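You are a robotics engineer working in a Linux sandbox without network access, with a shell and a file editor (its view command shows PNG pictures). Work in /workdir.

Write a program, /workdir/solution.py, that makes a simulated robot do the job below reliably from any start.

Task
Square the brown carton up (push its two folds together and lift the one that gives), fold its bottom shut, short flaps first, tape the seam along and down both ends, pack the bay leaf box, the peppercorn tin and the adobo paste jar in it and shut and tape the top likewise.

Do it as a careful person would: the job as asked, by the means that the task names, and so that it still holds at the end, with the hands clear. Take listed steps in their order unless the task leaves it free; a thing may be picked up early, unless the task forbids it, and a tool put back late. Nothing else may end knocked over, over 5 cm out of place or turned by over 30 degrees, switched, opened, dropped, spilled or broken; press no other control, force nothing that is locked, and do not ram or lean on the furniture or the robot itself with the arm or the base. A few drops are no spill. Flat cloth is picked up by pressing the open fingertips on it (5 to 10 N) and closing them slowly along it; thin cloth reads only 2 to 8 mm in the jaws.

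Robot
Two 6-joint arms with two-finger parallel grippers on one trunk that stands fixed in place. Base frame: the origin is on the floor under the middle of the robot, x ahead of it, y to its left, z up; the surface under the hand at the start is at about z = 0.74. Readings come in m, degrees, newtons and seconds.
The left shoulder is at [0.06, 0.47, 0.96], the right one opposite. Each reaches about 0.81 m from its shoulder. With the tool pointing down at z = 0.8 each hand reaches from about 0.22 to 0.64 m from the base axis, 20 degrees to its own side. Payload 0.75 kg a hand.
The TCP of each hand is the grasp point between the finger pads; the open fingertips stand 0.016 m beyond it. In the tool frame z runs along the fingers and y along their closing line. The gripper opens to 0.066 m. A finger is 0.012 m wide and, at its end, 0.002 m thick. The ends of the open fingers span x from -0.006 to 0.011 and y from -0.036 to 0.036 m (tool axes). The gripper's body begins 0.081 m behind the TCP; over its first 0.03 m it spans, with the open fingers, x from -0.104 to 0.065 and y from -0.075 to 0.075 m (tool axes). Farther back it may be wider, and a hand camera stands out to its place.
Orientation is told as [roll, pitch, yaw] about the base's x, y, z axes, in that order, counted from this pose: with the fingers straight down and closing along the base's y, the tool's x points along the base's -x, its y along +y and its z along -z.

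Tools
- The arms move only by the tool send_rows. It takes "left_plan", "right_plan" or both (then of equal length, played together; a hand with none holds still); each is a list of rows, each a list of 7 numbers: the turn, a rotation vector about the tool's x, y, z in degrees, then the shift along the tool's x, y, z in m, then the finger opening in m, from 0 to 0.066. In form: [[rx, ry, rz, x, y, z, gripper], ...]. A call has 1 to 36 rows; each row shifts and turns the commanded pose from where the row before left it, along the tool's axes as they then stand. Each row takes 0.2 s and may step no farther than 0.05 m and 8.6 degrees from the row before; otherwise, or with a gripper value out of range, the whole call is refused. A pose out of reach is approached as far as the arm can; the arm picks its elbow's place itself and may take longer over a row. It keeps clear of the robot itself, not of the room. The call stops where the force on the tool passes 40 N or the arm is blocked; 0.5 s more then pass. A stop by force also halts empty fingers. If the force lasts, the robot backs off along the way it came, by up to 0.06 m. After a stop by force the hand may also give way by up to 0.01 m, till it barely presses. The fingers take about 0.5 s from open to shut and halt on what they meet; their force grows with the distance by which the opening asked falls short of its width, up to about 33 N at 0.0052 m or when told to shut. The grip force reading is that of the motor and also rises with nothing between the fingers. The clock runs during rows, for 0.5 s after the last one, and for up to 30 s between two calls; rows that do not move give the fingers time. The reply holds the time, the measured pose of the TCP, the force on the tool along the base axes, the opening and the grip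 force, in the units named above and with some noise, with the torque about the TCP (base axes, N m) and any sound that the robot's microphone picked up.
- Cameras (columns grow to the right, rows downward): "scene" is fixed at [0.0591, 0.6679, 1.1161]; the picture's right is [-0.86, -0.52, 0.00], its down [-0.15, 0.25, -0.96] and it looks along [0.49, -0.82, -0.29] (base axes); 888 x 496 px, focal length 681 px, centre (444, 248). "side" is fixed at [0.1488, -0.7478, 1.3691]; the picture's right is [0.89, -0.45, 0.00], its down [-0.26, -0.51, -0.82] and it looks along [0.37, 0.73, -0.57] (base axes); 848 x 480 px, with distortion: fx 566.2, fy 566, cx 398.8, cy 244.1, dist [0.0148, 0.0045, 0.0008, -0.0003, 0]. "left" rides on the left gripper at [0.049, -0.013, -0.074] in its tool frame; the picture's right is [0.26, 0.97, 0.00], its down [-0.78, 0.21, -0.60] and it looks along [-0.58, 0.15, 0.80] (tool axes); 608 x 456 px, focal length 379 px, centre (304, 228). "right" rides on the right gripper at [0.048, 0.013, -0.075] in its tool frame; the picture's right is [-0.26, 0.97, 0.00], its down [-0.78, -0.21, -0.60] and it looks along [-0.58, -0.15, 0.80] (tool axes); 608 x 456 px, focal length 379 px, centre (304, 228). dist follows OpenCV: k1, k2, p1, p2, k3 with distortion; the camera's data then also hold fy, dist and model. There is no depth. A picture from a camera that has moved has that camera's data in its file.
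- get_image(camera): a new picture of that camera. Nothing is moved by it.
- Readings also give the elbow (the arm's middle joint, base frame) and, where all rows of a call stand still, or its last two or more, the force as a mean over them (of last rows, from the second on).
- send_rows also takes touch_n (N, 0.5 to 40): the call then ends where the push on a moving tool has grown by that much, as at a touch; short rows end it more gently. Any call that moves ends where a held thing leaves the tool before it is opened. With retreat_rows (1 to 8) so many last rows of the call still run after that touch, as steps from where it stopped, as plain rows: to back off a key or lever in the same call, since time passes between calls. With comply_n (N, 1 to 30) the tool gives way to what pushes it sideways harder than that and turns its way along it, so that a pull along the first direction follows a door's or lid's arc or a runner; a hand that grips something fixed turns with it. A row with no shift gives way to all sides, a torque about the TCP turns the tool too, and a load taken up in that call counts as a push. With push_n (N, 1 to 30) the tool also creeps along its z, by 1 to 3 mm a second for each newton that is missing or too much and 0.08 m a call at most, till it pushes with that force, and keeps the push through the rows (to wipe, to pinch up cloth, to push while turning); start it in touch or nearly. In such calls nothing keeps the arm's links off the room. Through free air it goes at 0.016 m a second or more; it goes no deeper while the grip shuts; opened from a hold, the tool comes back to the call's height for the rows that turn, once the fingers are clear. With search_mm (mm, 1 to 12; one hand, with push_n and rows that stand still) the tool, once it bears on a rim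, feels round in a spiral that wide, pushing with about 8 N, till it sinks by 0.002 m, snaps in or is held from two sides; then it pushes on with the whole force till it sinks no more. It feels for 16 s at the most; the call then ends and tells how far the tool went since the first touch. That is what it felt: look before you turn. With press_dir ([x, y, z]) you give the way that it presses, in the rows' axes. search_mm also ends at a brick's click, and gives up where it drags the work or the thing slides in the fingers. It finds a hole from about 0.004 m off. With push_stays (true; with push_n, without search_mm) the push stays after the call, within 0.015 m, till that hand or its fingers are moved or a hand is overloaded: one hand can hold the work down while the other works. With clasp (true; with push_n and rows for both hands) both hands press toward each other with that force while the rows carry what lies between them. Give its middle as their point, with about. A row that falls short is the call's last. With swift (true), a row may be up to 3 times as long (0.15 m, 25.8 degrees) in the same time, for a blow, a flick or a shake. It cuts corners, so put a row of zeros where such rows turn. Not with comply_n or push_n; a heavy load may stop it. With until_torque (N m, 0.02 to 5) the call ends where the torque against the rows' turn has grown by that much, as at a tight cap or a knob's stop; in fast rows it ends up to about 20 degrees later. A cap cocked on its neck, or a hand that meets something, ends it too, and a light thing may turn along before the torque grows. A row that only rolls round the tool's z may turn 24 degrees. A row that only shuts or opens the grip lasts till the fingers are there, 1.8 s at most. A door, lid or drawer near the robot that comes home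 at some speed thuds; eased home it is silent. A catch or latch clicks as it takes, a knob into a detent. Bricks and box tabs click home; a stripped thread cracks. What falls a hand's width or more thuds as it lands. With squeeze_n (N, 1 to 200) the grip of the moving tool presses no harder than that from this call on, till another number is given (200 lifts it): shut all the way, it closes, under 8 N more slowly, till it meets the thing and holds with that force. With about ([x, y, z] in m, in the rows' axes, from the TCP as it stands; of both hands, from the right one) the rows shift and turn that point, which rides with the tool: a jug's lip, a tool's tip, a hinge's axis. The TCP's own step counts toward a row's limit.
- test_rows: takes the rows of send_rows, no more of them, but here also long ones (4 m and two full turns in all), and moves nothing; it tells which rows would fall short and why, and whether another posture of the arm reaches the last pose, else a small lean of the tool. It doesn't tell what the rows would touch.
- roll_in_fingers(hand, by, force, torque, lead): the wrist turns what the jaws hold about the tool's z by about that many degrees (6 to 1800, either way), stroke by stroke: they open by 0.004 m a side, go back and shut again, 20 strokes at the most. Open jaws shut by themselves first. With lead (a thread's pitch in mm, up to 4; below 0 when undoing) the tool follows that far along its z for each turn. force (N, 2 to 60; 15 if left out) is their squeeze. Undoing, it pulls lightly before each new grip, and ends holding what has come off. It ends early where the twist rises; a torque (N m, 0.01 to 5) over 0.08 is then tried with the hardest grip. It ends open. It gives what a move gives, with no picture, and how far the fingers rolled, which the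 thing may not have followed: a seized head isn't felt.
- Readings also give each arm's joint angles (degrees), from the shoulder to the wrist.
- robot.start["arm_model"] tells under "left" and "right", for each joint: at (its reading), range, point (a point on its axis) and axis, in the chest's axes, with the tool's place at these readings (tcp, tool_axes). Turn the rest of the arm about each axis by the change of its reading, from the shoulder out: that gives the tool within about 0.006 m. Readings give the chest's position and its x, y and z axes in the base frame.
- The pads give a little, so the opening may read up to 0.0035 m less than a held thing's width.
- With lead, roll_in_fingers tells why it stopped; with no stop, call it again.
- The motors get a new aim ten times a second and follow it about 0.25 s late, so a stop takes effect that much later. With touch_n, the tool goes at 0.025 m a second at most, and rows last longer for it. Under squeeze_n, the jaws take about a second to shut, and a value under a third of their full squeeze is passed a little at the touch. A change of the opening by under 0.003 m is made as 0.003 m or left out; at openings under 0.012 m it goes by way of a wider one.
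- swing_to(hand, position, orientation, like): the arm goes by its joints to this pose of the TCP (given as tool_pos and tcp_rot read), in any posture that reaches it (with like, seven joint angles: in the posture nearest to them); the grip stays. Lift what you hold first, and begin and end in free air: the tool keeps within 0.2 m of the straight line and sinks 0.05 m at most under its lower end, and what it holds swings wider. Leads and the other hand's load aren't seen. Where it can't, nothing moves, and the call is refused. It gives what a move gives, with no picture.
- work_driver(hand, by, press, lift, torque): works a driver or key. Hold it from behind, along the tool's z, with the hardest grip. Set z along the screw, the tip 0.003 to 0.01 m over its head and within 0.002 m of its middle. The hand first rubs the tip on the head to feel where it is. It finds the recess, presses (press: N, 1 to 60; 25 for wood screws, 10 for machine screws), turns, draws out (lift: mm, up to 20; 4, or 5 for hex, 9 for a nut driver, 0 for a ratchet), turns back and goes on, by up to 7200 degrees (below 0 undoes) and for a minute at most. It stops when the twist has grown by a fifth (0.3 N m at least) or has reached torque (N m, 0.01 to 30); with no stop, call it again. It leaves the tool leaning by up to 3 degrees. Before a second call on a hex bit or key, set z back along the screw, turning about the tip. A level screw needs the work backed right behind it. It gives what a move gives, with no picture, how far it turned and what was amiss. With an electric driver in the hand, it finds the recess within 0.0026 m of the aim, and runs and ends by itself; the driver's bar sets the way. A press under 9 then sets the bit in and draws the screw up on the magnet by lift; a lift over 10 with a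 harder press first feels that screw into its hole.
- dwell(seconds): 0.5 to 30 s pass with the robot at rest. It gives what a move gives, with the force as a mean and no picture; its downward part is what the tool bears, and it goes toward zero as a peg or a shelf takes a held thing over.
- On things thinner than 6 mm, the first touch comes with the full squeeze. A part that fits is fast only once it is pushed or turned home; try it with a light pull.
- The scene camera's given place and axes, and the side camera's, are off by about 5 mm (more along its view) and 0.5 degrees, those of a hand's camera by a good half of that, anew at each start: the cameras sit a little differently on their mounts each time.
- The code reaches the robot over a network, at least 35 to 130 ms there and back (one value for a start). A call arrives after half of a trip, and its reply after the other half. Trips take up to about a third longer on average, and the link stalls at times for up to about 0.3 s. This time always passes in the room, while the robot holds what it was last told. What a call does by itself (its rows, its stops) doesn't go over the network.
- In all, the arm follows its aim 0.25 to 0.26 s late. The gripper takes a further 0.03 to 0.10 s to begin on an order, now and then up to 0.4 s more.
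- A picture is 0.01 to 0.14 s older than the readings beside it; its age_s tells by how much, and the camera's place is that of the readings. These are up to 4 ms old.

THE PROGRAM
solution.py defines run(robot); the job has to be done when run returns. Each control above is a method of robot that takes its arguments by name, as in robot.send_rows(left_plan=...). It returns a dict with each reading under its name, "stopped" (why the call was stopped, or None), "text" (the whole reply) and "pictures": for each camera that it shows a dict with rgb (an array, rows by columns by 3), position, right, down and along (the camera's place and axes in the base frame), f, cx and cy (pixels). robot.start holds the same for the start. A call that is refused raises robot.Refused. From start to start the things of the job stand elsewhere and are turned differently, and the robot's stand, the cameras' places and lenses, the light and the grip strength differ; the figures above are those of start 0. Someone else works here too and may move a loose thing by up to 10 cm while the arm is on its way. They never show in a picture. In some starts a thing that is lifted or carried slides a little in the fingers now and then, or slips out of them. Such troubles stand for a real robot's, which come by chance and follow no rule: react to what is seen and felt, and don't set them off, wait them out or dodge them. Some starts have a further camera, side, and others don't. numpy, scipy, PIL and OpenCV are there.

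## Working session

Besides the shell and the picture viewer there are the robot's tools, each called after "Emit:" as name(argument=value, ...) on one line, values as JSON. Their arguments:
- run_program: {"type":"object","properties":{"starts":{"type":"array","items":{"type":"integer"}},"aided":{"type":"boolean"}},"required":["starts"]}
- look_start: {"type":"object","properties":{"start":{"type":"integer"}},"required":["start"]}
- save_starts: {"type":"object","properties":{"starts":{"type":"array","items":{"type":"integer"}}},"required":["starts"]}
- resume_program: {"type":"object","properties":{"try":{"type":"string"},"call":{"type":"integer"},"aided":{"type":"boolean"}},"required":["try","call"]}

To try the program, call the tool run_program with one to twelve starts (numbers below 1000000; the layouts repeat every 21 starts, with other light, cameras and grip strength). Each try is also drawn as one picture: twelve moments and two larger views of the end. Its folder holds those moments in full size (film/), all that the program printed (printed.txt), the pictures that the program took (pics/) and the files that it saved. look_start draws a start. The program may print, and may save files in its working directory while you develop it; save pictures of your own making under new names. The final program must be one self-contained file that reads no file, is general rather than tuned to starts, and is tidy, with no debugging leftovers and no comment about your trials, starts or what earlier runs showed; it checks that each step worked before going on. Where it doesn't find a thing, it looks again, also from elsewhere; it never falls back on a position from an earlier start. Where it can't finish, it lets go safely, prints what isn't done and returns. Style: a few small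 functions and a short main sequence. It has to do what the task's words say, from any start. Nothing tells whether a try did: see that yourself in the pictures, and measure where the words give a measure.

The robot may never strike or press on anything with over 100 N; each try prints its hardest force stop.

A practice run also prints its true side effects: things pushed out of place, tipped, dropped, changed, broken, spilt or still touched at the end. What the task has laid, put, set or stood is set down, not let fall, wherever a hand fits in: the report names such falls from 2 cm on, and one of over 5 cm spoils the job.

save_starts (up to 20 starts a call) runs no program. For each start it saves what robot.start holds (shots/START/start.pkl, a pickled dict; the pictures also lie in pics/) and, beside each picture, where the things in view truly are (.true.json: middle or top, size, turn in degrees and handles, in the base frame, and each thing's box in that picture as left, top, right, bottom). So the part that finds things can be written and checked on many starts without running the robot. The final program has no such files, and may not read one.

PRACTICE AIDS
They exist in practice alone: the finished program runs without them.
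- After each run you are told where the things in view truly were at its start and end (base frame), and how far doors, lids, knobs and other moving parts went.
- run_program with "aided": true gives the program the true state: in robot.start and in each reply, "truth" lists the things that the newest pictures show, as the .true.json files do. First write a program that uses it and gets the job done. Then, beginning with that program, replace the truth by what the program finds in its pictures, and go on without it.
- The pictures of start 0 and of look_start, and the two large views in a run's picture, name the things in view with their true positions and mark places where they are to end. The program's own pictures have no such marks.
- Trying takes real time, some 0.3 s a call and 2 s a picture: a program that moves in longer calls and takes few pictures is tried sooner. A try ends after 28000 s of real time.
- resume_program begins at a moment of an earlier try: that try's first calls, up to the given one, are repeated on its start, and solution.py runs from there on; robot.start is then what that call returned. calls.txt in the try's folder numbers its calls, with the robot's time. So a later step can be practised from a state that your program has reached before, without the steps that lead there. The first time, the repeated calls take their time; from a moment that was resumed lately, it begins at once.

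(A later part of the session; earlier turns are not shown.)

```bash
cd /workdir; cat src/k_job.py src/z_main.py
```

```text
# ---------------------------------------------------------------- the job

class Job:
    """The steps of the job. Each sees what came of it, and can be begun again after trouble."""

    def __init__(self, rig):
        self.rig = rig
        self.guesses = []               # what the carton may be like, the likeliest first
        self.in_hand = None             # the arm that holds something, what that is, and how to put it back
        self.lost = None                # the arm that has lost something, and what
        self.waiting = [BAY, TIN, JAR]
        self.flaws = []
        self.pivot = HOME.place         # where the carton is turned round
        self.room = self.carton = self.views = self.landing = self.gun_home = None

    def survey(self):
        rig = self.rig
        flat, views = calibrate(rig)
        foot = flat.points(FLAT_RIM)[:, 0]
        room = self.room = Room(min(0.29, foot.min()), foot.max() + 0.02)
        if room.back < 0.57:
            behind = V(room.back, HOME.place[1], TABLE)
            view = view_from(rig, rig.right, behind + V(-0.17, 0, 0.42), behind)
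            room.back = max(room.back, bare_depth(view, behind))
        say('    front %.3f back %.3f (%.3f)' % (room.front, room.back, foot.max() + 0.02))
        for arm, kind, side in ((rig.right, GUN, V(0.45, -0.57, TABLE)), (rig.left, TRAY, V(0.48, 0.15, TABLE))):
            room.note(kind, look_for(rig, arm, kind, find(views, kind, side, 0.3) or Site(side, 0)))
        tray = room.site(TRAY)
        for kind in self.waiting:
            room.note(kind, look_for(rig, rig.left, kind, find(views, kind, tray.place, 0.15) or tray))
        park(rig, rig.left)
        self.gun_home, self.carton = room.site(GUN), Carton(flat, 'lying', STANDING, True, 88)

    def make_room(self):
        """Chooses where to work, and moves the gun aside if it is in the way there."""
        room = self.room
        squaring = squaring_site(room, self.carton.site, [GUN])
        inverted = closing_site(room, self.carton.but(lie='inverted'), [GUN])
        upright = closing_site(room, self.carton.but(lie='upright'), [GUN, *self.waiting])
        self.landing = {'inverted': landing_site(room, UPEND, inverted, 0), 'lying': lying_site(room),
                        'upright': landing_site(room, STAND_UP, upright, 0.07)}
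        clasps = [(squaring, UPEND, False), (self.landing['inverted'], UPEND, True),
                  (self.landing['lying'], STAND_UP, False), (self.landing['upright'], STAND_UP, True)]
        handy = Site(np.minimum(self.gun_home.place, V(0.49, 0, TABLE)), self.gun_home.yaw)
        room.parking = parking_site(room, handy, squaring, clasps)
        if not parking_site(room, room.site(GUN), squaring, clasps[:2]).near(room.site(GUN), 0.012, 5):
            self.fetch_gun()
            self.lay_gun(room.parking)

    def fetch_gun(self):
        gun = find_lying(self.rig, self.room, self.rig.right, GUN)
        self.in_hand = self.rig.right, GUN, lambda: self.lay_gun(self.room.parking)
        take_gun(self.rig, gun)
        if cosd(gun.yaw - self.room.parking.yaw) < 0.7:
            bring_round(self.rig, raised(pivoting(self.room.parking, 44), 0.07))

    def lay_gun(self, site):
        lay_gun_down(self.rig, self.room.note(GUN, site))
        self.in_hand = None

    def return_gun(self):
        for _ in range(3):
            if find_lying(self.rig, self.room, self.rig.right, GUN).near(self.gun_home, 0.025, 15):
                return
            self.fetch_gun()
            self.lay_gun(self.gun_home)
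        raise Trouble('the tape gun is not in its place')

    def see(self, arms=None):
        """Finds the carton again, and which of the guesses about it is right."""
        for _ in range(3):
            self.views = carton_views(self.rig, arms or self.rig.arms, self.guesses[0])
            fits = sorted((fit_carton(self.views, guess) for guess in self.guesses), key=lambda fit: -fit[0])
            if {SHUT, AJAR} <= {guess.flaps for guess in self.guesses}:
                is_shut = slot_width(self.views[-1], fits[0][2].rim) < 0.005
                say('      slot %.0f' % (1000 * slot_width(self.views[-1], fits[0][2].rim)))
                fits = [fit for fit in fits if (fit[2].flaps == SHUT) == is_shut]
            _, share, best = fits[0]
            self.carton = best.but(site=best.site.facing(np.mean([guess.site.yaw for guess in self.guesses])))
            told(BOX, self.carton.site, '')
            if share > 0.4 and self.carton.site.near(self.guesses[0].site, 0.05, 360):
                self.guesses = [self.carton]
                return self.carton
            self.guesses = [guess.but(site=Site(self.carton.site.place, guess.site.yaw)) for guess in self.guesses]
        raise Trouble('the carton is not seen as it should be')

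    def expect(self, **changes):
        """Notes what a move should make of the carton, beside what it was before."""
        self.guesses = [self.carton.but(**changes), self.carton]

    def carry(self, choose):
        """Carries the carton to the site that is chosen for it, unless it may stay where it is."""
        for _ in range(3):
            before, goal = self.carton, choose()
            if before.site.near(goal, 0.012, 5):
                return
            self.expect(site=goal)
            tumble(self.rig, before.site, goal, shifting(self.room, before, goal))
            self.see()
        raise Trouble('the carton could not be moved to its place')

    def place_flat(self):
        for tries in range(8):
            flat = look_for(self.rig, self.rig.right, FLAT, self.carton.site.moved(u=0.075)).moved(u=-0.075)
            self.carton = self.carton.but(site=flat, skew=90)
            goal = squaring_site(self.room, flat)
            if flat.near(goal, 0.006 + 0.002 * tries, 2 + 0.5 * tries):
                return
            degrees = goal.yaw - flat.yaw
            stop = swivelling_site(self.room, flat, goal) if abs(degrees) > 2 else goal
            if abs(degrees) > 2 and flat.near(stop, 0.025, 1):
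                self.expect(site=swivelled(flat, degrees))
                swivel(self.rig, flat, degrees)
            else:
                self.expect(site=Site(stop.place, flat.yaw))
                slide(self.rig, flat, stop.place)
            self.carton = self.guesses[0]
        raise Trouble('the flat carton could not be moved to its place')

    def square_up(self):
        for _ in range(3):
            if self.carton.lie != 'lying' or self.carton.skew < 5:
                return
            if self.carton.skew > 80:
                self.place_flat()
            self.guesses = [self.carton.but(skew=skew) for skew in (0, 40, 85)]
            square(self.rig, self.carton.site, min(84, 90 - self.carton.skew))
            self.see()
        raise Trouble('the carton does not stay square')

    def upend(self):
        self.square_up()
        self.turn_over(UPEND)

    def turn_over(self, how):
        before = self.carton
        if before.lie == how.before:
            self.expect(site=self.landing[how.after], lie=how.after, flaps=STANDING, open_below=how is UPEND,
                        skew=before.skew * (how is UPEND))
            tumble(self.rig, before.site, self.landing[how.after], how)
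            self.see()
        if self.carton.lie != how.after:
            raise Trouble('the carton did not turn over')

    def shut(self):
        """Folds the upper flaps, and leaves the left hand holding the long ones down."""
        rig = self.rig
        self.carry(lambda: closing_site(self.room, self.carton, [GUN, BOX], self.carton.site))
        for before, after, fold in ((STANDING, SHORT_IN, fold_short_flaps), (SHORT_IN, NEAR_IN, fold_near_flap)):
            if self.carton.flaps == before:
                self.expect(flaps=after)
                fold(rig, self.carton.rim)
                if self.see().flaps != after:
                    raise Trouble('a flap did not stay folded')
        before = self.carton
        if before.flaps == SHUT:
            return take_hold(rig, before.rim)
        self.guesses = [before.but(flaps=flaps) for flaps in (SHUT, AJAR, NEAR_IN)]
        fold_long_flaps(rig, before.rim, 30 * (before.flaps == AJAR))
        if self.see([rig.right]).flaps != SHUT:
            raise Trouble('the long flaps are not shut')

    def tape_end(self, last=False):
        """Shuts the carton, and tapes the right half of its seam and the end wall below that."""
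        rig = self.rig
        for _ in range(3):
            self.shut()
            rim = self.carton.rim
            self.guesses = [self.carton, self.carton.but(flaps=AJAR)]
            self.fetch_gun()
            tape_half(rig, rim)
            let_go(rig, rim)
            self.lay_gun(self.gun_home if last else self.room.parking)
            if self.see().flaps != SHUT:
                raise Trouble('the tape does not hold the flaps')
            if is_taped(rig, self.carton.rim):
                return
        self.flaws.append('the tape has a gap')

    def turn_round(self):
        """Turns the carton end for end, in three stages."""
        if self.carton.site.yaw > -120:
            self.carry(lambda: turning_site(self.room, self.carton))
            self.pivot = self.carton.site.place
        for yaw in (-130, -220, HOME.yaw - 180):
            before = self.carton
            if before.site.yaw > yaw + 12:
                self.expect(site=Site(self.pivot, yaw))
                steer(self.rig, before.rim, led_to(before, Site(self.pivot, yaw)))
                if self.see().site.yaw > yaw + 12:
                    raise Trouble('the carton did not turn round')
        self.carton = self.carton.but(site=self.carton.site.moved(yaw=180))
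        self.guesses = [self.carton]

    def next_to_pack(self):
        """The first thing that can be packed with ease, or else the easiest, and its route."""
        routes = []
        for kind in self.waiting:
            routes.append((*route(self.room, kind), kind))
            say('    route', kind.name, '%.1f' % routes[-1][0], routes[-1][1], routes[-1][2] and (routes[-1][2][0].place[:2], routes[-1][2][1]))
            if routes[-1][0] < 9:
                break
        cost, grasp, relay, kind = min(routes, key=lambda choice: choice[0])
        if cost > 200:
            raise Trouble(f'the {kind.name} is out of reach')
        return kind, grasp, relay

    def strike_off(self, kind):
        self.waiting.remove(kind)
        del self.room.things[kind.name]

    def is_packed(self, kind):
        """Looks into the carton, and strikes a thing off if it is seen there."""
        box = self.carton.site
        view = view_from(self.rig, self.rig.right, box.at(0, 0, 0.38), box.place, 40)
        inside = view.cover([box.points(block((-0.105, 0.105), (-0.07, 0.07), (0.01, 0.05)))], view.pose)
        say('    inside', [(k.name[:3], int((view.marks(k.colour)[inside > 0] > 0.5).sum())) for k in (BAY, TIN, JAR)])
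        if (view.marks(kind.colour)[inside > 0] > 0.5).sum() < 300:
            return False
        self.strike_off(kind)
        return True

    def pack_one(self):
        """Takes the next thing to the carton, by way of a spot between the hands if need be."""
        rig, room = self.rig, self.room
        room.note(BOX, self.carton.site)
        for _ in range(6):
            kind, grasp, relay = self.next_to_pack()
            arm = getattr(rig, grasp.side)
            park(rig, rig.left if arm is rig.right else rig.right)
            before = room.site(kind)
            item = room.note(kind, look_for(rig, arm, kind, before))
            if not item.near(before, 0.02, 360) or kind.period and abs(sind(item.yaw - before.yaw)) > 0.17:
                continue
            self.in_hand = arm, kind, lambda: put_down(rig, arm, kind, item, grasp)
            item = close_on(rig, arm, kind, item, grasp)
            if abs(grasp.lean) > 7:
                room.note(kind, turn_in_place(rig, arm, kind, item, grasp))
            elif relay:
                lift_up(rig, arm, kind)
                put_down(rig, arm, kind, room.note(kind, relay[0]), relay[1])
            else:
                lift_up(rig, arm, kind)
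                put_in(rig, kind, self.carton.site)
                self.in_hand = None
                if not self.is_packed(kind):
                    self.flaws.append(f'the {kind.name} is not seen in the carton')
                    self.strike_off(kind)
                return self.see()
            self.in_hand = None
        raise Trouble(f'the {kind.name} could not be brought to the carton')

    def pack(self, count):
        while len(self.waiting) > 3 - count:
            self.pack_one()

    def withdraw(self):
        """Lifts both hands clear; puts back what one of them holds, or looks for what it has lost."""
        rig = self.rig
        rig.move(*[arm.line(*way_out(arm), step=0.015) for arm in rig.arms])
        for arm in rig.arms:
            if arm.adrift:
                rig.anchor(arm)
        if self.in_hand:
            arm, kind, put_back = self.in_hand
            if arm.grip == 0 and arm.opening > 0.012:
                put_back()
            elif arm.grip == 0:
                self.lost = arm, kind
                self.room.note(kind, Site(V(*arm.at[0][:2], TABLE), self.room.site(kind).yaw))
            arm.load, arm.lever, self.in_hand = (0, NONE), NONE, None
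        if self.lost:
            arm, kind = self.lost
            if kind is GUN or not self.is_packed(kind):
                find_lying(rig, self.room, arm, kind)
            self.lost = None

    def insist(self, step):
        """Tries a step till it works; after trouble, withdraws and looks at the carton first."""
        for tries in range(8):
            try:
                if tries:
                    self.withdraw()
                    if self.guesses:
                        self.see()
                return step()
            except Trouble as error:
                trouble = error
                say('TROUBLE', error, '@', [f.name for f in traceback.extract_tb(error.__traceback__)][1:])
        raise trouble

    def give_up(self):
        """Puts down what is held, returns the gun if that can be done, and takes the hands away."""
        for step in (self.withdraw, self.gun_home and self.return_gun, self.withdraw):
            try:
                if step:
                    step()
            except Trouble as trouble:
                print('Not cleared away, as', trouble)


def steps_of(job):
    return [('finding the things', job.survey),
            ('making room', job.make_room),
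            ('squaring the carton up', job.square_up),
            ('turning its bottom up', job.upend),
            ('shutting its bottom and taping one end', job.tape_end),
            ('turning it round', job.turn_round),
            ('taping the other end of its bottom', job.tape_end),
            ('laying it on its side', lambda: job.turn_over(LAY_BACK)),
            ('standing it up', lambda: job.turn_over(STAND_UP)),
            *[(f'packing thing {count} of 3', lambda count=count: job.pack(count)) for count in (1, 2, 3)],
            ('shutting its top and taping one end', job.tape_end),
            ('turning it round again', job.turn_round),
            ('taping the other end of its top', lambda: job.tape_end(last=True)),
            ('putting the tape gun back', job.return_gun)]


def run(robot):
    job = Job(Rig(robot))
    steps = steps_of(job)
    try:
        while steps:
            job.insist(steps[0][1])
            del steps[0]
    except Trouble as trouble:
        print(f'Stopped, as {trouble}. Not done:', '; '.join(name for name, _ in steps))
        job.give_up()
    for flaw in job.flaws:
        print('Not sure to be right:', flaw)
    if not steps and not job.flaws:
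        print('The carton is packed, and taped below and above.')
```

Emit:
run_program(starts=[453,454,455,456,457,458,459,460,461,462,463,464], aided=true)

```text
start 453: the program ran to its end; ended at 1425 s after 786 calls; force stops 0; side effects: none; picture: runs/082_start453/film.png
truly, at the start (base frame, m): brown carton middle [0.495, -0.234, 0.742], turned -100.0 degrees; bay leaf box middle [0.56, 0.159, 0.762], turned -58.0 degrees; brown carton inside top [0.451, -0.227, 0.818], turned -100.0 degrees; peppercorn tin middle [0.489, 0.121, 0.764], turned -62.0 degrees; adobo paste jar middle [0.419, 0.083, 0.764], turned -62.0 degrees; brown carton left bottom flap middle [0.417, -0.185, 0.748], turned to 0.0 degrees (shut 90.0, open 0.0); brown carton front bottom flap middle [0.408, -0.219, 0.742], turned to 0.0 degrees (shut 90.0, open 0.0); brown carton left wall middle [0.501, -0.2, 0.748], turned to 2.0 degrees (shut 90.0, open 0.0); brown carton back bottom flap middle [0.383, -0.367, 0.751], turned to 0.0 degrees (shut 90.0, open 0.0); brown carton right bottom flap middle [0.381, -0.403, 0.744], turned to -0.0 degrees (shut 90.0, open 0.0); brown carton back wall middle [0.47, -0.382, 0.751], turned to 178.0 degrees (shut 90.0, open 0.0); brown carton left top flap middle [0.585, -0.214, 0.748], turned to 0.0 degrees (shut 90.0, open 0.0); brown carton right wall middle [0.465, -0.417, 0.744], turned to 2.0 degrees (shut 90.0, open 0.0); brown carton front top flap middle [0.583, -0.249, 0.742], turned to 0.0 degrees (shut 90.0, open 0.0); brown carton back top flap middle [0.558, -0.397, 0.751], turned to 0.0 degrees (shut 90.0, open 0.0); pink tray middle [0.489, 0.121, 0.747], turned -62.0 degrees
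truly, at the end (base frame, m): brown carton middle [0.503, -0.171, 0.792], turned -99.0 degrees; bay leaf box middle [0.392, -0.201, 0.765], turned -8.0 degrees; peppercorn tin middle [0.385, -0.115, 0.768], turned 54.0 degrees; adobo paste jar middle [0.468, -0.122, 0.768], turned -126.0 degrees; red tape gun middle [0.431, -0.613, 0.769], turned -5.0 degrees; brown carton left top flap middle [0.439, -0.087, 0.839], turned to 90.0 degrees (shut 90.0, open 0.0); brown carton back top flap middle [0.389, -0.155, 0.843], turned to 90.3 degrees (shut 90.0, open 0.0); brown carton front top flap middle [0.466, -0.165, 0.843], turned to 90.3 degrees (shut 90.0, open 0.0); brown carton left wall middle [0.444, -0.049, 0.792], turned to 89.3 degrees (shut 90.0, open 0.0); brown carton back wall middle [0.351, -0.149, 0.792], turned to 90.7 degrees (shut 90.0, open 0.0); brown carton right top flap middle [0.416, -0.233, 0.839], turned to 90.0 degrees (shut 90.0, open 0.0); brown carton left bottom flap middle [0.439, -0.087, 0.745], turned to 89.7 degrees (shut 90.0, open 0.0); brown carton right wall middle [0.41, -0.27, 0.792], turned to 89.3 degrees (shut 90.0, open 0.0); brown carton back bottom flap middle [0.389, -0.155, 0.742], turned to 90.0 degrees (shut 90.0, open 0.0); pink tray middle [0.489, 0.122, 0.747], turned -62.0 degrees; brown carton front bottom flap middle [0.466, -0.165, 0.742], turned to 90.0 degrees (shut 90.0, open 0.0)
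truly, parts that move: brown carton left bottom flap turns from 90 (shut) to 0 (open) degrees: 0 at the start, 0 to 116.1 on the way, 89.7 at the end; brown carton front bottom flap turns from 90 (shut) to 0 (open) degrees: 0 at the start, 0 to 90.5 on the way, 90 at the end; brown carton left wall turns from 90 (shut) to 0 (open) degrees: 2 at the start, 2 to 135 on the way, 89.3 at the end; brown carton back bottom flap turns from 90 (shut) to 0 (open) degrees: 0 at the start, 0 to 90.3 on the way, 90 at the end; brown carton right bottom flap turns from 90 (shut) to 0 (open) degrees: -0 at the start, -0.1 to 114.8 on the way, 89.7 at the end; brown carton back wall turns from 90 (shut) to 0 (open) degrees: 178 at the start, 45 to 178 on the way, 90.7 at the end; brown carton left top flap turns from 90 (shut) to 0 (open) degrees: 0 at the start, 0 to 114.3 on the way, 90 at the end; brown carton right wall turns from 90 (shut) to 0 (open) degrees: 2 at the start, 2 to 135 on the way, 89.3 at the end
The carton is packed, and taped below and above.

start 454: the program ran to its end; ended at 1411 s after 787 calls; force stops 0; side effects: none; picture: runs/082_start454/film.png
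truly, at the start (base frame, m): brown carton middle [0.495, -0.145, 0.742], turned -90.0 degrees; bay leaf box middle [0.533, 0.188, 0.762], turned -1.0 degrees; brown carton inside top [0.45, -0.145, 0.818], turned -90.0 degrees; peppercorn tin middle [0.526, 0.108, 0.764], turned -5.0 degrees; adobo paste jar middle [0.519, 0.028, 0.764], turned -5.0 degrees; brown carton left bottom flap middle [0.41, -0.11, 0.748], turned to 0.0 degrees (shut 90.0, open 0.0); brown carton front bottom flap middle [0.406, -0.145, 0.742], turned to 0.0 degrees (shut 90.0, open 0.0); pink tray middle [0.526, 0.108, 0.747], turned -5.0 degrees; brown carton back bottom flap middle [0.406, -0.295, 0.751], turned to 0.0 degrees (shut 90.0, open 0.0); brown carton left wall middle [0.495, -0.11, 0.748], turned to 2.0 degrees (shut 90.0, open 0.0); brown carton right bottom flap middle [0.41, -0.33, 0.744], turned to -0.0 degrees (shut 90.0, open 0.0); brown carton back wall middle [0.495, -0.295, 0.751], turned to 178.0 degrees (shut 90.0, open 0.0); brown carton left top flap middle [0.58, -0.11, 0.748], turned to 0.0 degrees (shut 90.0, open 0.0); brown carton right wall middle [0.495, -0.33, 0.744], turned to 2.0 degrees (shut 90.0, open 0.0); brown carton front top flap middle [0.584, -0.145, 0.742], turned to 0.0 degrees (shut 90.0, open 0.0); brown carton back top flap middle [0.584, -0.295, 0.751], turned to 0.0 degrees (shut 90.0, open 0.0)
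truly, at the end (base frame, m): brown carton middle [0.497, -0.177, 0.792], turned -102.0 degrees; bay leaf box middle [0.385, -0.198, 0.765], turned 169.0 degrees; brown carton inside top [0.422, -0.161, 0.748], turned -102.0 degrees; peppercorn tin middle [0.384, -0.108, 0.768], turned 132.0 degrees; adobo paste jar middle [0.476, -0.125, 0.768], turned -40.0 degrees; brown carton left top flap middle [0.437, -0.089, 0.839], turned to 90.0 degrees (shut 90.0, open 0.0); red tape gun middle [0.505, -0.546, 0.769], turned 0.0 degrees; brown carton back top flap middle [0.384, -0.154, 0.843], turned to 90.3 degrees (shut 90.0, open 0.0); brown carton front top flap middle [0.46, -0.169, 0.843], turned to 90.3 degrees (shut 90.0, open 0.0); brown carton left wall middle [0.445, -0.052, 0.792], turned to 89.6 degrees (shut 90.0, open 0.0); brown carton back wall middle [0.347, -0.146, 0.792], turned to 90.4 degrees (shut 90.0, open 0.0); brown carton right top flap middle [0.407, -0.233, 0.839], turned to 90.0 degrees (shut 90.0, open 0.0); brown carton right wall middle [0.399, -0.271, 0.792], turned to 89.6 degrees (shut 90.0, open 0.0); brown carton left bottom flap middle [0.437, -0.089, 0.745], turned to 89.7 degrees (shut 90.0, open 0.0); brown carton back bottom flap middle [0.384, -0.154, 0.742], turned to 90.0 degrees (shut 90.0, open 0.0); brown carton right bottom flap middle [0.407, -0.233, 0.745], turned to 89.7 degrees (shut 90.0, open 0.0)
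truly, parts that move: brown carton left bottom flap turns from 90 (shut) to 0 (open) degrees: 0 at the start, 0 to 123.6 on the way, 89.7 at the end; brown carton front bottom flap turns from 90 (shut) to 0 (open) degrees: 0 at the start, 0 to 90.6 on the way, 90 at the end; brown carton back bottom flap turns from 90 (shut) to 0 (open) degrees: 0 at the start, 0 to 90.3 on the way, 90 at the end; brown carton left wall turns from 90 (shut) to 0 (open) degrees: 2 at the start, 2 to 135 on the way, 89.6 at the end; brown carton right bottom flap turns from 90 (shut) to 0 (open) degrees: -0 at the start, -0 to 114.7 on the way, 89.7 at the end; brown carton back wall turns from 90 (shut) to 0 (open) degrees: 178 at the start, 45 to 178 on the way, 90.4 at the end; brown carton left top flap turns from 90 (shut) to 0 (open) degrees: 0 at the start, 0 to 115 on the way, 90 at the end; brown carton right wall turns from 90 (shut) to 0 (open) degrees: 2 at the start, 2 to 135 on the way, 89.6 at the end
The carton is packed, and taped below and above.

start 455: the program ran to its end; ended at 1275 s after 715 calls; force stops 0; side effects: none; picture: runs/082_start455/film.png
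truly, at the start (base frame, m): brown carton middle [0.414, -0.201, 0.742], turned -69.0 degrees; bay leaf box middle [0.304, 0.048, 0.762], turned 105.0 degrees; brown carton inside top [0.372, -0.217, 0.818], turned -69.0 degrees; peppercorn tin middle [0.382, 0.063, 0.764], turned 101.0 degrees; adobo paste jar middle [0.461, 0.078, 0.764], turned 101.0 degrees; pink tray middle [0.382, 0.063, 0.747], turned 101.0 degrees; brown carton back bottom flap middle [0.385, -0.373, 0.751], turned to 0.0 degrees (shut 90.0, open 0.0); brown carton back wall middle [0.468, -0.341, 0.751], turned to 178.0 degrees (shut 90.0, open 0.0); brown carton back top flap middle [0.551, -0.309, 0.751], turned to 0.0 degrees (shut 90.0, open 0.0); red tape gun middle [0.408, -0.549, 0.769], turned 16.0 degrees; brown carton front bottom flap middle [0.331, -0.233, 0.742], turned to 0.0 degrees (shut 90.0, open 0.0); brown carton left wall middle [0.401, -0.168, 0.748], turned to 2.0 degrees (shut 90.0, open 0.0); brown carton left bottom flap middle [0.322, -0.199, 0.748], turned to 0.0 degrees (shut 90.0, open 0.0); brown carton left top flap middle [0.48, -0.138, 0.748], turned to 0.0 degrees (shut 90.0, open 0.0); brown carton front top flap middle [0.497, -0.169, 0.742], turned to 0.0 degrees (shut 90.0, open 0.0); leaflet middle [0.723, -0.139, 0.873], turned -83.0 degrees
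truly, at the end (base frame, m): brown carton middle [0.403, -0.238, 0.792], turned 92.0 degrees; bay leaf box middle [0.507, -0.185, 0.765], turned 3.0 degrees; brown carton inside top [0.48, -0.235, 0.748], turned 92.0 degrees; peppercorn tin middle [0.53, -0.277, 0.768], turned 43.0 degrees; adobo paste jar middle [0.465, 0.043, 0.77], turned 149.0 degrees; brown carton left top flap middle [0.484, -0.346, 0.877], turned to 0.0 degrees (shut 90.0, open 0.0); red tape gun middle [0.409, -0.55, 0.769], turned 15.0 degrees; brown carton front top flap middle [0.403, -0.238, 0.881], turned to 0.9 degrees (shut 90.0, open 0.0); brown carton left wall middle [0.484, -0.346, 0.792], turned to 89.6 degrees (shut 90.0, open 0.0); brown carton back top flap middle [0.557, -0.231, 0.881], turned to -0.2 degrees (shut 90.0, open 0.0); brown carton left bottom flap middle [0.482, -0.308, 0.746], turned to 89.9 degrees (shut 90.0, open 0.0); brown carton back wall middle [0.556, -0.231, 0.792], turned to 90.4 degrees (shut 90.0, open 0.0); brown carton front bottom flap middle [0.441, -0.237, 0.742], turned to 90.2 degrees (shut 90.0, open 0.0); brown carton right top flap middle [0.475, -0.123, 0.877], turned to -0.0 degrees (shut 90.0, open 0.0); brown carton back bottom flap middle [0.518, -0.233, 0.742], turned to 90.2 degrees (shut 90.0, open 0.0)
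truly, parts that move: brown carton back bottom flap turns from 90 (shut) to 0 (open) degrees: 0 at the start, 0 to 90.3 on the way, 90.2 at the end; brown carton back wall turns from 90 (shut) to 0 (open) degrees: 178 at the start, 45 to 178 on the way, 90.4 at the end; brown carton back top flap turns from 90 (shut) to 0 (open) degrees: 0 at the start, -0.5 to 7.1 on the way, -0.2 at the end; brown carton front bottom flap turns from 90 (shut) to 0 (open) degrees: 0 at the start, 0 to 90.3 on the way, 90.2 at the end; brown carton left wall turns from 90 (shut) to 0 (open) degrees: 2 at the start, 2 to 135 on the way, 89.6 at the end; brown carton left bottom flap turns from 90 (shut) to 0 (open) degrees: 0 at the start, 0 to 122.2 on the way, 89.9 at the end; brown carton left top flap turns from 90 (shut) to 0 (open) degrees: 0 at the start, 0 to 0 on the way, 0 at the end; brown carton front top flap turns from 90 (shut) to 0 (open) degrees: 0 at the start, -2.7 to 1.9 on the way, 0.9 at the end
Stopped, as the adobo paste jar was not found. Not done: packing thing 3 of 3; shutting its top and taping one end; turning it round again; taping the other end of its top; putting the tape gun back

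start 456: the program ran to its end; ended at 1407 s after 776 calls; force stops 0; side effects: none; picture: runs/082_start456/film.png
truly, at the start (base frame, m): brown carton middle [0.464, -0.248, 0.742], turned -87.0 degrees; bay leaf box middle [0.511, 0.006, 0.762], turned -178.0 degrees; brown carton inside top [0.42, -0.25, 0.818], turned -87.0 degrees; peppercorn tin middle [0.515, 0.086, 0.764], turned 178.0 degrees; adobo paste jar middle [0.518, 0.166, 0.764], turned 178.0 degrees; brown carton left bottom flap middle [0.378, -0.217, 0.748], turned to 0.0 degrees (shut 90.0, open 0.0); brown carton front bottom flap middle [0.376, -0.252, 0.742], turned to 0.0 degrees (shut 90.0, open 0.0); pink tray middle [0.515, 0.086, 0.747], turned 178.0 degrees; brown carton left wall middle [0.463, -0.213, 0.748], turned to 2.0 degrees (shut 90.0, open 0.0); brown carton back bottom flap middle [0.384, -0.402, 0.751], turned to 0.0 degrees (shut 90.0, open 0.0); brown carton left top flap middle [0.547, -0.208, 0.748], turned to 0.0 degrees (shut 90.0, open 0.0); brown carton back wall middle [0.472, -0.397, 0.751], turned to 178.0 degrees (shut 90.0, open 0.0); brown carton right bottom flap middle [0.389, -0.437, 0.744], turned to -0.0 degrees (shut 90.0, open 0.0); brown carton front top flap middle [0.553, -0.243, 0.742], turned to 0.0 degrees (shut 90.0, open 0.0); brown carton back top flap middle [0.561, -0.393, 0.751], turned to 0.0 degrees (shut 90.0, open 0.0); leaflet middle [0.741, -0.25, 0.873], turned -88.0 degrees
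truly, at the end (base frame, m): brown carton middle [0.513, -0.197, 0.792], turned -100.0 degrees; bay leaf box middle [0.403, -0.223, 0.765], turned 171.0 degrees; brown carton inside top [0.438, -0.184, 0.748], turned -100.0 degrees; peppercorn tin middle [0.398, -0.13, 0.768], turned -52.0 degrees; adobo paste jar middle [0.485, -0.146, 0.768], turned 120.0 degrees; red tape gun middle [0.552, -0.64, 0.769], turned 3.0 degrees; brown carton left top flap middle [0.451, -0.112, 0.839], turned to 90.0 degrees (shut 90.0, open 0.0); brown carton back top flap middle [0.399, -0.178, 0.843], turned to 90.3 degrees (shut 90.0, open 0.0); brown carton left wall middle [0.457, -0.074, 0.792], turned to 89.4 degrees (shut 90.0, open 0.0); brown carton front top flap middle [0.476, -0.19, 0.843], turned to 90.3 degrees (shut 90.0, open 0.0); brown carton back wall middle [0.362, -0.171, 0.792], turned to 90.6 degrees (shut 90.0, open 0.0); brown carton right top flap middle [0.424, -0.257, 0.839], turned to 90.0 degrees (shut 90.0, open 0.0); brown carton left bottom flap middle [0.451, -0.112, 0.745], turned to 89.7 degrees (shut 90.0, open 0.0); pink tray middle [0.479, 0.081, 0.747], turned 164.0 degrees; brown carton back bottom flap middle [0.399, -0.178, 0.742], turned to 90.0 degrees (shut 90.0, open 0.0); brown carton right wall middle [0.418, -0.294, 0.792], turned to 89.4 degrees (shut 90.0, open 0.0)
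truly, parts that move: brown carton left bottom flap turns from 90 (shut) to 0 (open) degrees: 0 at the start, 0 to 116.8 on the way, 89.7 at the end; brown carton front bottom flap turns from 90 (shut) to 0 (open) degrees: 0 at the start, 0 to 90.3 on the way, 90 at the end; brown carton left wall turns from 90 (shut) to 0 (open) degrees: 2 at the start, 2 to 135 on the way, 89.4 at the end; brown carton back bottom flap turns from 90 (shut) to 0 (open) degrees: 0 at the start, 0 to 90.3 on the way, 90 at the end; brown carton left top flap turns from 90 (shut) to 0 (open) degrees: 0 at the start, 0 to 110.3 on the way, 90 at the end; brown carton back wall turns from 90 (shut) to 0 (open) degrees: 178 at the start, 45 to 178 on the way, 90.6 at the end; brown carton right bottom flap turns from 90 (shut) to 0 (open) degrees: -0 at the start, -0 to 112.4 on the way, 89.7 at the end; brown carton front top flap turns from 90 (shut) to 0 (open) degrees: 0 at the start, -1.6 to 90.3 on the way, 90.3 at the end
The carton is packed, and taped below and above.

start 457: the program ran to its end; ended at 1418 s after 774 calls; force stops 0; side effects: none; picture: runs/082_start457/film.png
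truly, at the start (base frame, m): brown carton middle [0.332, -0.168, 0.742], turned -100.0 degrees; bay leaf box middle [0.492, 0.083, 0.762], turned -115.0 degrees; brown carton inside top [0.288, -0.16, 0.818], turned -100.0 degrees; peppercorn tin middle [0.422, 0.122, 0.764], turned -119.0 degrees; adobo paste jar middle [0.352, 0.161, 0.764], turned -119.0 degrees; brown carton left wall middle [0.338, -0.133, 0.748], turned to 2.0 degrees (shut 90.0, open 0.0); brown carton left bottom flap middle [0.254, -0.118, 0.748], turned to 0.0 degrees (shut 90.0, open 0.0); brown carton front bottom flap middle [0.244, -0.152, 0.742], turned to 0.0 degrees (shut 90.0, open 0.0); brown carton left top flap middle [0.421, -0.148, 0.748], turned to 0.0 degrees (shut 90.0, open 0.0); brown carton front top flap middle [0.419, -0.184, 0.742], turned to 0.0 degrees (shut 90.0, open 0.0); brown carton back wall middle [0.305, -0.316, 0.751], turned to 178.0 degrees (shut 90.0, open 0.0); brown carton back bottom flap middle [0.218, -0.3, 0.751], turned to 0.0 degrees (shut 90.0, open 0.0); brown carton back top flap middle [0.393, -0.331, 0.751], turned to 0.0 degrees (shut 90.0, open 0.0); brown carton right wall middle [0.299, -0.35, 0.744], turned to 2.0 degrees (shut 90.0, open 0.0); brown carton right bottom flap middle [0.215, -0.335, 0.744], turned to -0.0 degrees (shut 90.0, open 0.0); pink tray middle [0.422, 0.122, 0.747], turned -119.0 degrees
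truly, at the end (base frame, m): brown carton middle [0.449, -0.204, 0.792], turned -101.0 degrees; bay leaf box middle [0.335, -0.233, 0.765], turned 169.0 degrees; peppercorn tin middle [0.334, -0.139, 0.768], turned 52.0 degrees; adobo paste jar middle [0.414, -0.164, 0.767], turned -128.0 degrees; brown carton left top flap middle [0.388, -0.117, 0.839], turned to 90.0 degrees (shut 90.0, open 0.0); red tape gun middle [0.332, -0.595, 0.769], turned 7.0 degrees; brown carton back top flap middle [0.335, -0.182, 0.843], turned to 90.3 degrees (shut 90.0, open 0.0); brown carton front top flap middle [0.411, -0.197, 0.843], turned to 90.3 degrees (shut 90.0, open 0.0); brown carton left wall middle [0.395, -0.08, 0.792], turned to 89.6 degrees (shut 90.0, open 0.0); brown carton back wall middle [0.298, -0.175, 0.792], turned to 90.4 degrees (shut 90.0, open 0.0); brown carton right top flap middle [0.358, -0.262, 0.839], turned to 90.0 degrees (shut 90.0, open 0.0); brown carton right wall middle [0.351, -0.299, 0.792], turned to 89.6 degrees (shut 90.0, open 0.0); brown carton left bottom flap middle [0.388, -0.117, 0.745], turned to 89.7 degrees (shut 90.0, open 0.0); brown carton back bottom flap middle [0.335, -0.182, 0.742], turned to 90.0 degrees (shut 90.0, open 0.0); brown carton front bottom flap middle [0.411, -0.197, 0.742], turned to 90.0 degrees (shut 90.0, open 0.0); pink tray middle [0.422, 0.122, 0.747], turned -119.0 degrees
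truly, parts that move: brown carton left wall turns from 90 (shut) to 0 (open) degrees: 2 at the start, 2 to 135 on the way, 89.6 at the end; brown carton left bottom flap turns from 90 (shut) to 0 (open) degrees: 0 at the start, 0 to 120.4 on the way, 89.7 at the end; brown carton front bottom flap turns from 90 (shut) to 0 (open) degrees: 0 at the start, 0 to 90.3 on the way, 90 at the end; brown carton left top flap turns from 90 (shut) to 0 (open) degrees: 0 at the start, 0 to 114.2 on the way, 90 at the end; brown carton front top flap turns from 90 (shut) to 0 (open) degrees: 0 at the start, -1.7 to 90.3 on the way, 90.3 at the end; brown carton back wall turns from 90 (shut) to 0 (open) degrees: 178 at the start, 45 to 178 on the way, 90.4 at the end; brown carton back bottom flap turns from 90 (shut) to 0 (open) degrees: 0 at the start, 0 to 90.3 on the way, 90 at the end; brown carton back top flap turns from 90 (shut) to 0 (open) degrees: 0 at the start, -0.2 to 90.3 on the way, 90.3 at the end
The carton is packed, and taped below and above.

start 458: the program ran to its end; ended at 1384 s after 792 calls; force stops 0; side effects: none; picture: runs/082_start458/film.png
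truly, at the start (base frame, m): brown carton middle [0.327, -0.218, 0.742], turned -91.0 degrees; bay leaf box middle [0.367, 0.028, 0.762], turned -171.0 degrees; brown carton inside top [0.283, -0.217, 0.818], turned -91.0 degrees; peppercorn tin middle [0.36, 0.108, 0.764], turned -175.0 degrees; adobo paste jar middle [0.353, 0.187, 0.764], turned -175.0 degrees; brown carton back top flap middle [0.413, -0.37, 0.751], turned to 0.0 degrees (shut 90.0, open 0.0); brown carton back wall middle [0.324, -0.368, 0.751], turned to 178.0 degrees (shut 90.0, open 0.0); brown carton right top flap middle [0.408, -0.405, 0.744], turned to -0.0 degrees (shut 90.0, open 0.0); brown carton front top flap middle [0.416, -0.22, 0.742], turned to 0.0 degrees (shut 90.0, open 0.0); brown carton right wall middle [0.323, -0.403, 0.744], turned to 2.0 degrees (shut 90.0, open 0.0); brown carton left top flap middle [0.413, -0.185, 0.748], turned to 0.0 degrees (shut 90.0, open 0.0); pink tray middle [0.36, 0.108, 0.747], turned -175.0 degrees; brown carton left wall middle [0.328, -0.183, 0.748], turned to 2.0 degrees (shut 90.0, open 0.0); brown carton back bottom flap middle [0.235, -0.366, 0.751], turned to 0.0 degrees (shut 90.0, open 0.0); leaflet middle [0.652, -0.249, 0.873], turned -88.0 degrees; brown carton right bottom flap middle [0.238, -0.401, 0.744], turned to -0.0 degrees (shut 90.0, open 0.0)
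truly, at the end (base frame, m): brown carton middle [0.505, -0.186, 0.792], turned -102.0 degrees; bay leaf box middle [0.392, -0.212, 0.765], turned -12.0 degrees; brown carton inside top [0.43, -0.17, 0.748], turned -102.0 degrees; peppercorn tin middle [0.412, -0.142, 0.766], turned -76.0 degrees; adobo paste jar middle [0.472, -0.147, 0.767], turned 146.0 degrees; brown carton left top flap middle [0.446, -0.099, 0.839], turned to 90.0 degrees (shut 90.0, open 0.0); red tape gun middle [0.35, -0.593, 0.769], turned 14.0 degrees; brown carton back top flap middle [0.392, -0.163, 0.843], turned to 90.3 degrees (shut 90.0, open 0.0); brown carton front top flap middle [0.468, -0.178, 0.843], turned to 90.3 degrees (shut 90.0, open 0.0); brown carton left wall middle [0.453, -0.061, 0.792], turned to 89.5 degrees (shut 90.0, open 0.0); brown carton back wall middle [0.355, -0.155, 0.792], turned to 90.5 degrees (shut 90.0, open 0.0); brown carton right top flap middle [0.414, -0.242, 0.839], turned to 90.0 degrees (shut 90.0, open 0.0); brown carton right wall middle [0.406, -0.28, 0.792], turned to 89.5 degrees (shut 90.0, open 0.0); brown carton left bottom flap middle [0.446, -0.099, 0.745], turned to 89.7 degrees (shut 90.0, open 0.0); pink tray middle [0.359, 0.106, 0.747], turned -175.0 degrees; brown carton back bottom flap middle [0.392, -0.163, 0.742], turned to 90.0 degrees (shut 90.0, open 0.0)
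truly, parts that move: brown carton back top flap turns from 90 (shut) to 0 (open) degrees: 0 at the start, -0.3 to 90.3 on the way, 90.3 at the end; brown carton back wall turns from 90 (shut) to 0 (open) degrees: 178 at the start, 45 to 178 on the way, 90.5 at the end; brown carton right top flap turns from 90 (shut) to 0 (open) degrees: -0 at the start, -0 to 112.6 on the way, 90 at the end; brown carton front top flap turns from 90 (shut) to 0 (open) degrees: 0 at the start, -2 to 90.3 on the way, 90.3 at the end; brown carton right wall turns from 90 (shut) to 0 (open) degrees: 2 at the start, 2 to 135 on the way, 89.5 at the end; brown carton left top flap turns from 90 (shut) to 0 (open) degrees: 0 at the start, 0 to 112.6 on the way, 90 at the end; brown carton left wall turns from 90 (shut) to 0 (open) degrees: 2 at the start, 2 to 135 on the way, 89.5 at the end; brown carton back bottom flap turns from 90 (shut) to 0 (open) degrees: 0 at the start, 0 to 90.3 on the way, 90 at the end
The carton is packed, and taped below and above.

start 459: the program ran to its end; ended at 1462 s after 810 calls; force stops 0; side effects: none; picture: runs/082_start459/film.png
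truly, at the start (base frame, m): brown carton middle [0.445, -0.097, 0.742], turned -80.0 degrees; bay leaf box middle [0.356, 0.173, 0.762], turned 80.0 degrees; brown carton inside top [0.401, -0.105, 0.818], turned -80.0 degrees; peppercorn tin middle [0.433, 0.153, 0.764], turned 76.0 degrees; adobo paste jar middle [0.511, 0.134, 0.764], turned 76.0 degrees; brown carton left bottom flap middle [0.355, -0.078, 0.748], turned to 0.0 degrees (shut 90.0, open 0.0); brown carton front bottom flap middle [0.357, -0.113, 0.742], turned to 0.0 degrees (shut 90.0, open 0.0); brown carton back bottom flap middle [0.384, -0.26, 0.751], turned to 0.0 degrees (shut 90.0, open 0.0); brown carton left wall middle [0.438, -0.063, 0.748], turned to 2.0 degrees (shut 90.0, open 0.0); brown carton right bottom flap middle [0.394, -0.294, 0.744], turned to -0.0 degrees (shut 90.0, open 0.0); pink tray middle [0.433, 0.153, 0.747], turned 76.0 degrees; brown carton back wall middle [0.472, -0.245, 0.751], turned to 178.0 degrees (shut 90.0, open 0.0); brown carton right wall middle [0.478, -0.279, 0.744], turned to 2.0 degrees (shut 90.0, open 0.0); brown carton left top flap middle [0.522, -0.047, 0.748], turned to 0.0 degrees (shut 90.0, open 0.0); brown carton front top flap middle [0.532, -0.081, 0.742], turned to 0.0 degrees (shut 90.0, open 0.0); brown carton back top flap middle [0.559, -0.229, 0.751], turned to 0.0 degrees (shut 90.0, open 0.0)
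truly, at the end (base frame, m): brown carton middle [0.495, -0.183, 0.792], turned -100.0 degrees; bay leaf box middle [0.383, -0.226, 0.765], turned -11.0 degrees; brown carton inside top [0.42, -0.17, 0.748], turned -100.0 degrees; peppercorn tin middle [0.379, -0.123, 0.768], turned -124.0 degrees; adobo paste jar middle [0.468, -0.158, 0.766], turned 40.0 degrees; red tape gun middle [0.472, -0.515, 0.769], turned -11.0 degrees; brown carton left top flap middle [0.432, -0.097, 0.839], turned to 90.0 degrees (shut 90.0, open 0.0); brown carton back top flap middle [0.381, -0.164, 0.843], turned to 90.3 degrees (shut 90.0, open 0.0); brown carton right top flap middle [0.407, -0.243, 0.839], turned to 90.0 degrees (shut 90.0, open 0.0); brown carton right wall middle [0.4, -0.28, 0.792], turned to 89.6 degrees (shut 90.0, open 0.0); brown carton front top flap middle [0.458, -0.176, 0.843], turned to 90.3 degrees (shut 90.0, open 0.0); brown carton left wall middle [0.438, -0.06, 0.792], turned to 89.6 degrees (shut 90.0, open 0.0); brown carton back wall middle [0.344, -0.157, 0.792], turned to 90.4 degrees (shut 90.0, open 0.0); brown carton right bottom flap middle [0.407, -0.243, 0.745], turned to 89.7 degrees (shut 90.0, open 0.0); brown carton left bottom flap middle [0.432, -0.097, 0.745], turned to 89.7 degrees (shut 90.0, open 0.0); brown carton back bottom flap middle [0.381, -0.164, 0.742], turned to 90.0 degrees (shut 90.0, open 0.0)
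truly, parts that move: brown carton left bottom flap turns from 90 (shut) to 0 (open) degrees: 0 at the start, 0 to 120.3 on the way, 89.7 at the end; brown carton front bottom flap turns from 90 (shut) to 0 (open) degrees: 0 at the start, -1.5 to 90.7 on the way, 90 at the end; brown carton back bottom flap turns from 90 (shut) to 0 (open) degrees: 0 at the start, -1.5 to 90.3 on the way, 90 at the end; brown carton left wall turns from 90 (shut) to 0 (open) degrees: 2 at the start, 2 to 135 on the way, 89.6 at the end; brown carton right bottom flap turns from 90 (shut) to 0 (open) degrees: -0 at the start, -0 to 114.9 on the way, 89.7 at the end; brown carton back wall turns from 90 (shut) to 0 (open) degrees: 178 at the start, 45 to 178 on the way, 90.4 at the end; brown carton right wall turns from 90 (shut) to 0 (open) degrees: 2 at the start, 2 to 135 on the way, 89.6 at the end; brown carton left top flap turns from 90 (shut) to 0 (open) degrees: 0 at the start, 0 to 114.2 on the way, 90 at the end
The carton is packed, and taped below and above.

start 460: the program ran to its end; ended at 381 s after 196 calls; force stops 0; side effects: none; picture: runs/082_start460/film.png
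truly, at the start (base frame, m): brown carton middle [0.44, -0.232, 0.742], turned -81.0 degrees; bay leaf box middle [0.67, 0.122, 0.762], turned -72.0 degrees; brown carton inside top [0.396, -0.239, 0.818], turned -81.0 degrees; peppercorn tin middle [0.593, 0.102, 0.764], turned -76.0 degrees; adobo paste jar middle [0.515, 0.083, 0.764], turned -76.0 degrees; brown carton left bottom flap middle [0.35, -0.211, 0.748], turned to 0.0 degrees (shut 90.0, open 0.0); brown carton left wall middle [0.434, -0.197, 0.748], turned to 2.0 degrees (shut 90.0, open 0.0); brown carton front bottom flap middle [0.352, -0.246, 0.742], turned to 0.0 degrees (shut 90.0, open 0.0); brown carton left top flap middle [0.518, -0.183, 0.748], turned to 0.0 degrees (shut 90.0, open 0.0); brown carton front top flap middle [0.527, -0.217, 0.742], turned to 0.0 degrees (shut 90.0, open 0.0); brown carton back bottom flap middle [0.377, -0.394, 0.751], turned to 0.0 degrees (shut 90.0, open 0.0); brown carton back wall middle [0.464, -0.38, 0.751], turned to 178.0 degrees (shut 90.0, open 0.0); brown carton right bottom flap middle [0.386, -0.428, 0.744], turned to -0.0 degrees (shut 90.0, open 0.0); brown carton right wall middle [0.47, -0.414, 0.744], turned to 2.0 degrees (shut 90.0, open 0.0); brown carton back top flap middle [0.552, -0.365, 0.751], turned to 0.0 degrees (shut 90.0, open 0.0); brown carton right top flap middle [0.554, -0.4, 0.744], turned to -0.0 degrees (shut 90.0, open 0.0)
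truly, at the end (base frame, m): brown carton middle [0.851, -0.65, 0.853], turned -166.0 degrees; bay leaf box middle [0.67, 0.122, 0.762], turned -72.0 degrees; brown carton inside top [0.787, -0.712, 0.847], turned -166.0 degrees; peppercorn tin middle [0.593, 0.103, 0.764], turned -76.0 degrees; adobo paste jar middle [0.515, 0.083, 0.764], turned -76.0 degrees; brown carton right top flap middle [0.746, -0.589, 0.964], turned to 0.3 degrees (shut 90.0, open 0.0); brown carton back top flap middle [0.68, -0.601, 0.853], turned to -0.1 degrees (shut 90.0, open 0.0); red tape gun middle [0.503, -0.629, 0.769], turned 6.0 degrees; brown carton right wall middle [0.766, -0.671, 0.965], turned to 85.0 degrees (shut 90.0, open 0.0); brown carton back wall middle [0.701, -0.687, 0.853], turned to 95.0 degrees (shut 90.0, open 0.0); brown carton right bottom flap middle [0.787, -0.754, 0.964], turned to 0.2 degrees (shut 90.0, open 0.0); brown carton back bottom flap middle [0.723, -0.774, 0.853], turned to 0.0 degrees (shut 90.0, open 0.0); brown carton front top flap middle [0.829, -0.564, 0.853], turned to 0.4 degrees (shut 90.0, open 0.0); brown carton left top flap middle [0.765, -0.584, 0.742], turned to 0.8 degrees (shut 90.0, open 0.0); brown carton left wall middle [0.785, -0.666, 0.742], turned to 85.0 degrees (shut 90.0, open 0.0)
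truly, parts that move: brown carton left bottom flap turns from 90 (shut) to 0 (open) degrees: 0 at the start, 0 to 1.1 on the way, 1.1 at the end; brown carton left wall turns from 90 (shut) to 0 (open) degrees: 2 at the start, 2 to 135 on the way, 85 at the end; brown carton front bottom flap turns from 90 (shut) to 0 (open) degrees: 0 at the start, 0 to 0.3 on the way, 0.3 at the end; brown carton left top flap turns from 90 (shut) to 0 (open) degrees: 0 at the start, 0 to 2.5 on the way, 0.8 at the end; brown carton front top flap turns from 90 (shut) to 0 (open) degrees: 0 at the start, 0 to 0.8 on the way, 0.4 at the end; brown carton back bottom flap turns from 90 (shut) to 0 (open) degrees: 0 at the start, 0 to 0 on the way, 0 at the end; brown carton back wall turns from 90 (shut) to 0 (open) degrees: 178 at the start, 45 to 178 on the way, 95 at the end; brown carton right bottom flap turns from 90 (shut) to 0 (open) degrees: -0 at the start, -0 to 0.2 on the way, 0.2 at the end
Stopped, as the carton is not seen as it should be. Not done: squaring the carton up; turning its bottom up; shutting its bottom and taping one end; turning it round; taping the other end of its bottom; laying it on its side; standing it up; packing thing 1 of 3; packing thing 2 of 3; packing thing 3 of 3; shutting its top and taping one end; turning it round again; taping the other end of its top; putting the tape gun back

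start 461: the program ran to its end; ended at 1395 s after 760 calls; force stops 0; side effects: none; picture: runs/082_start461/film.png
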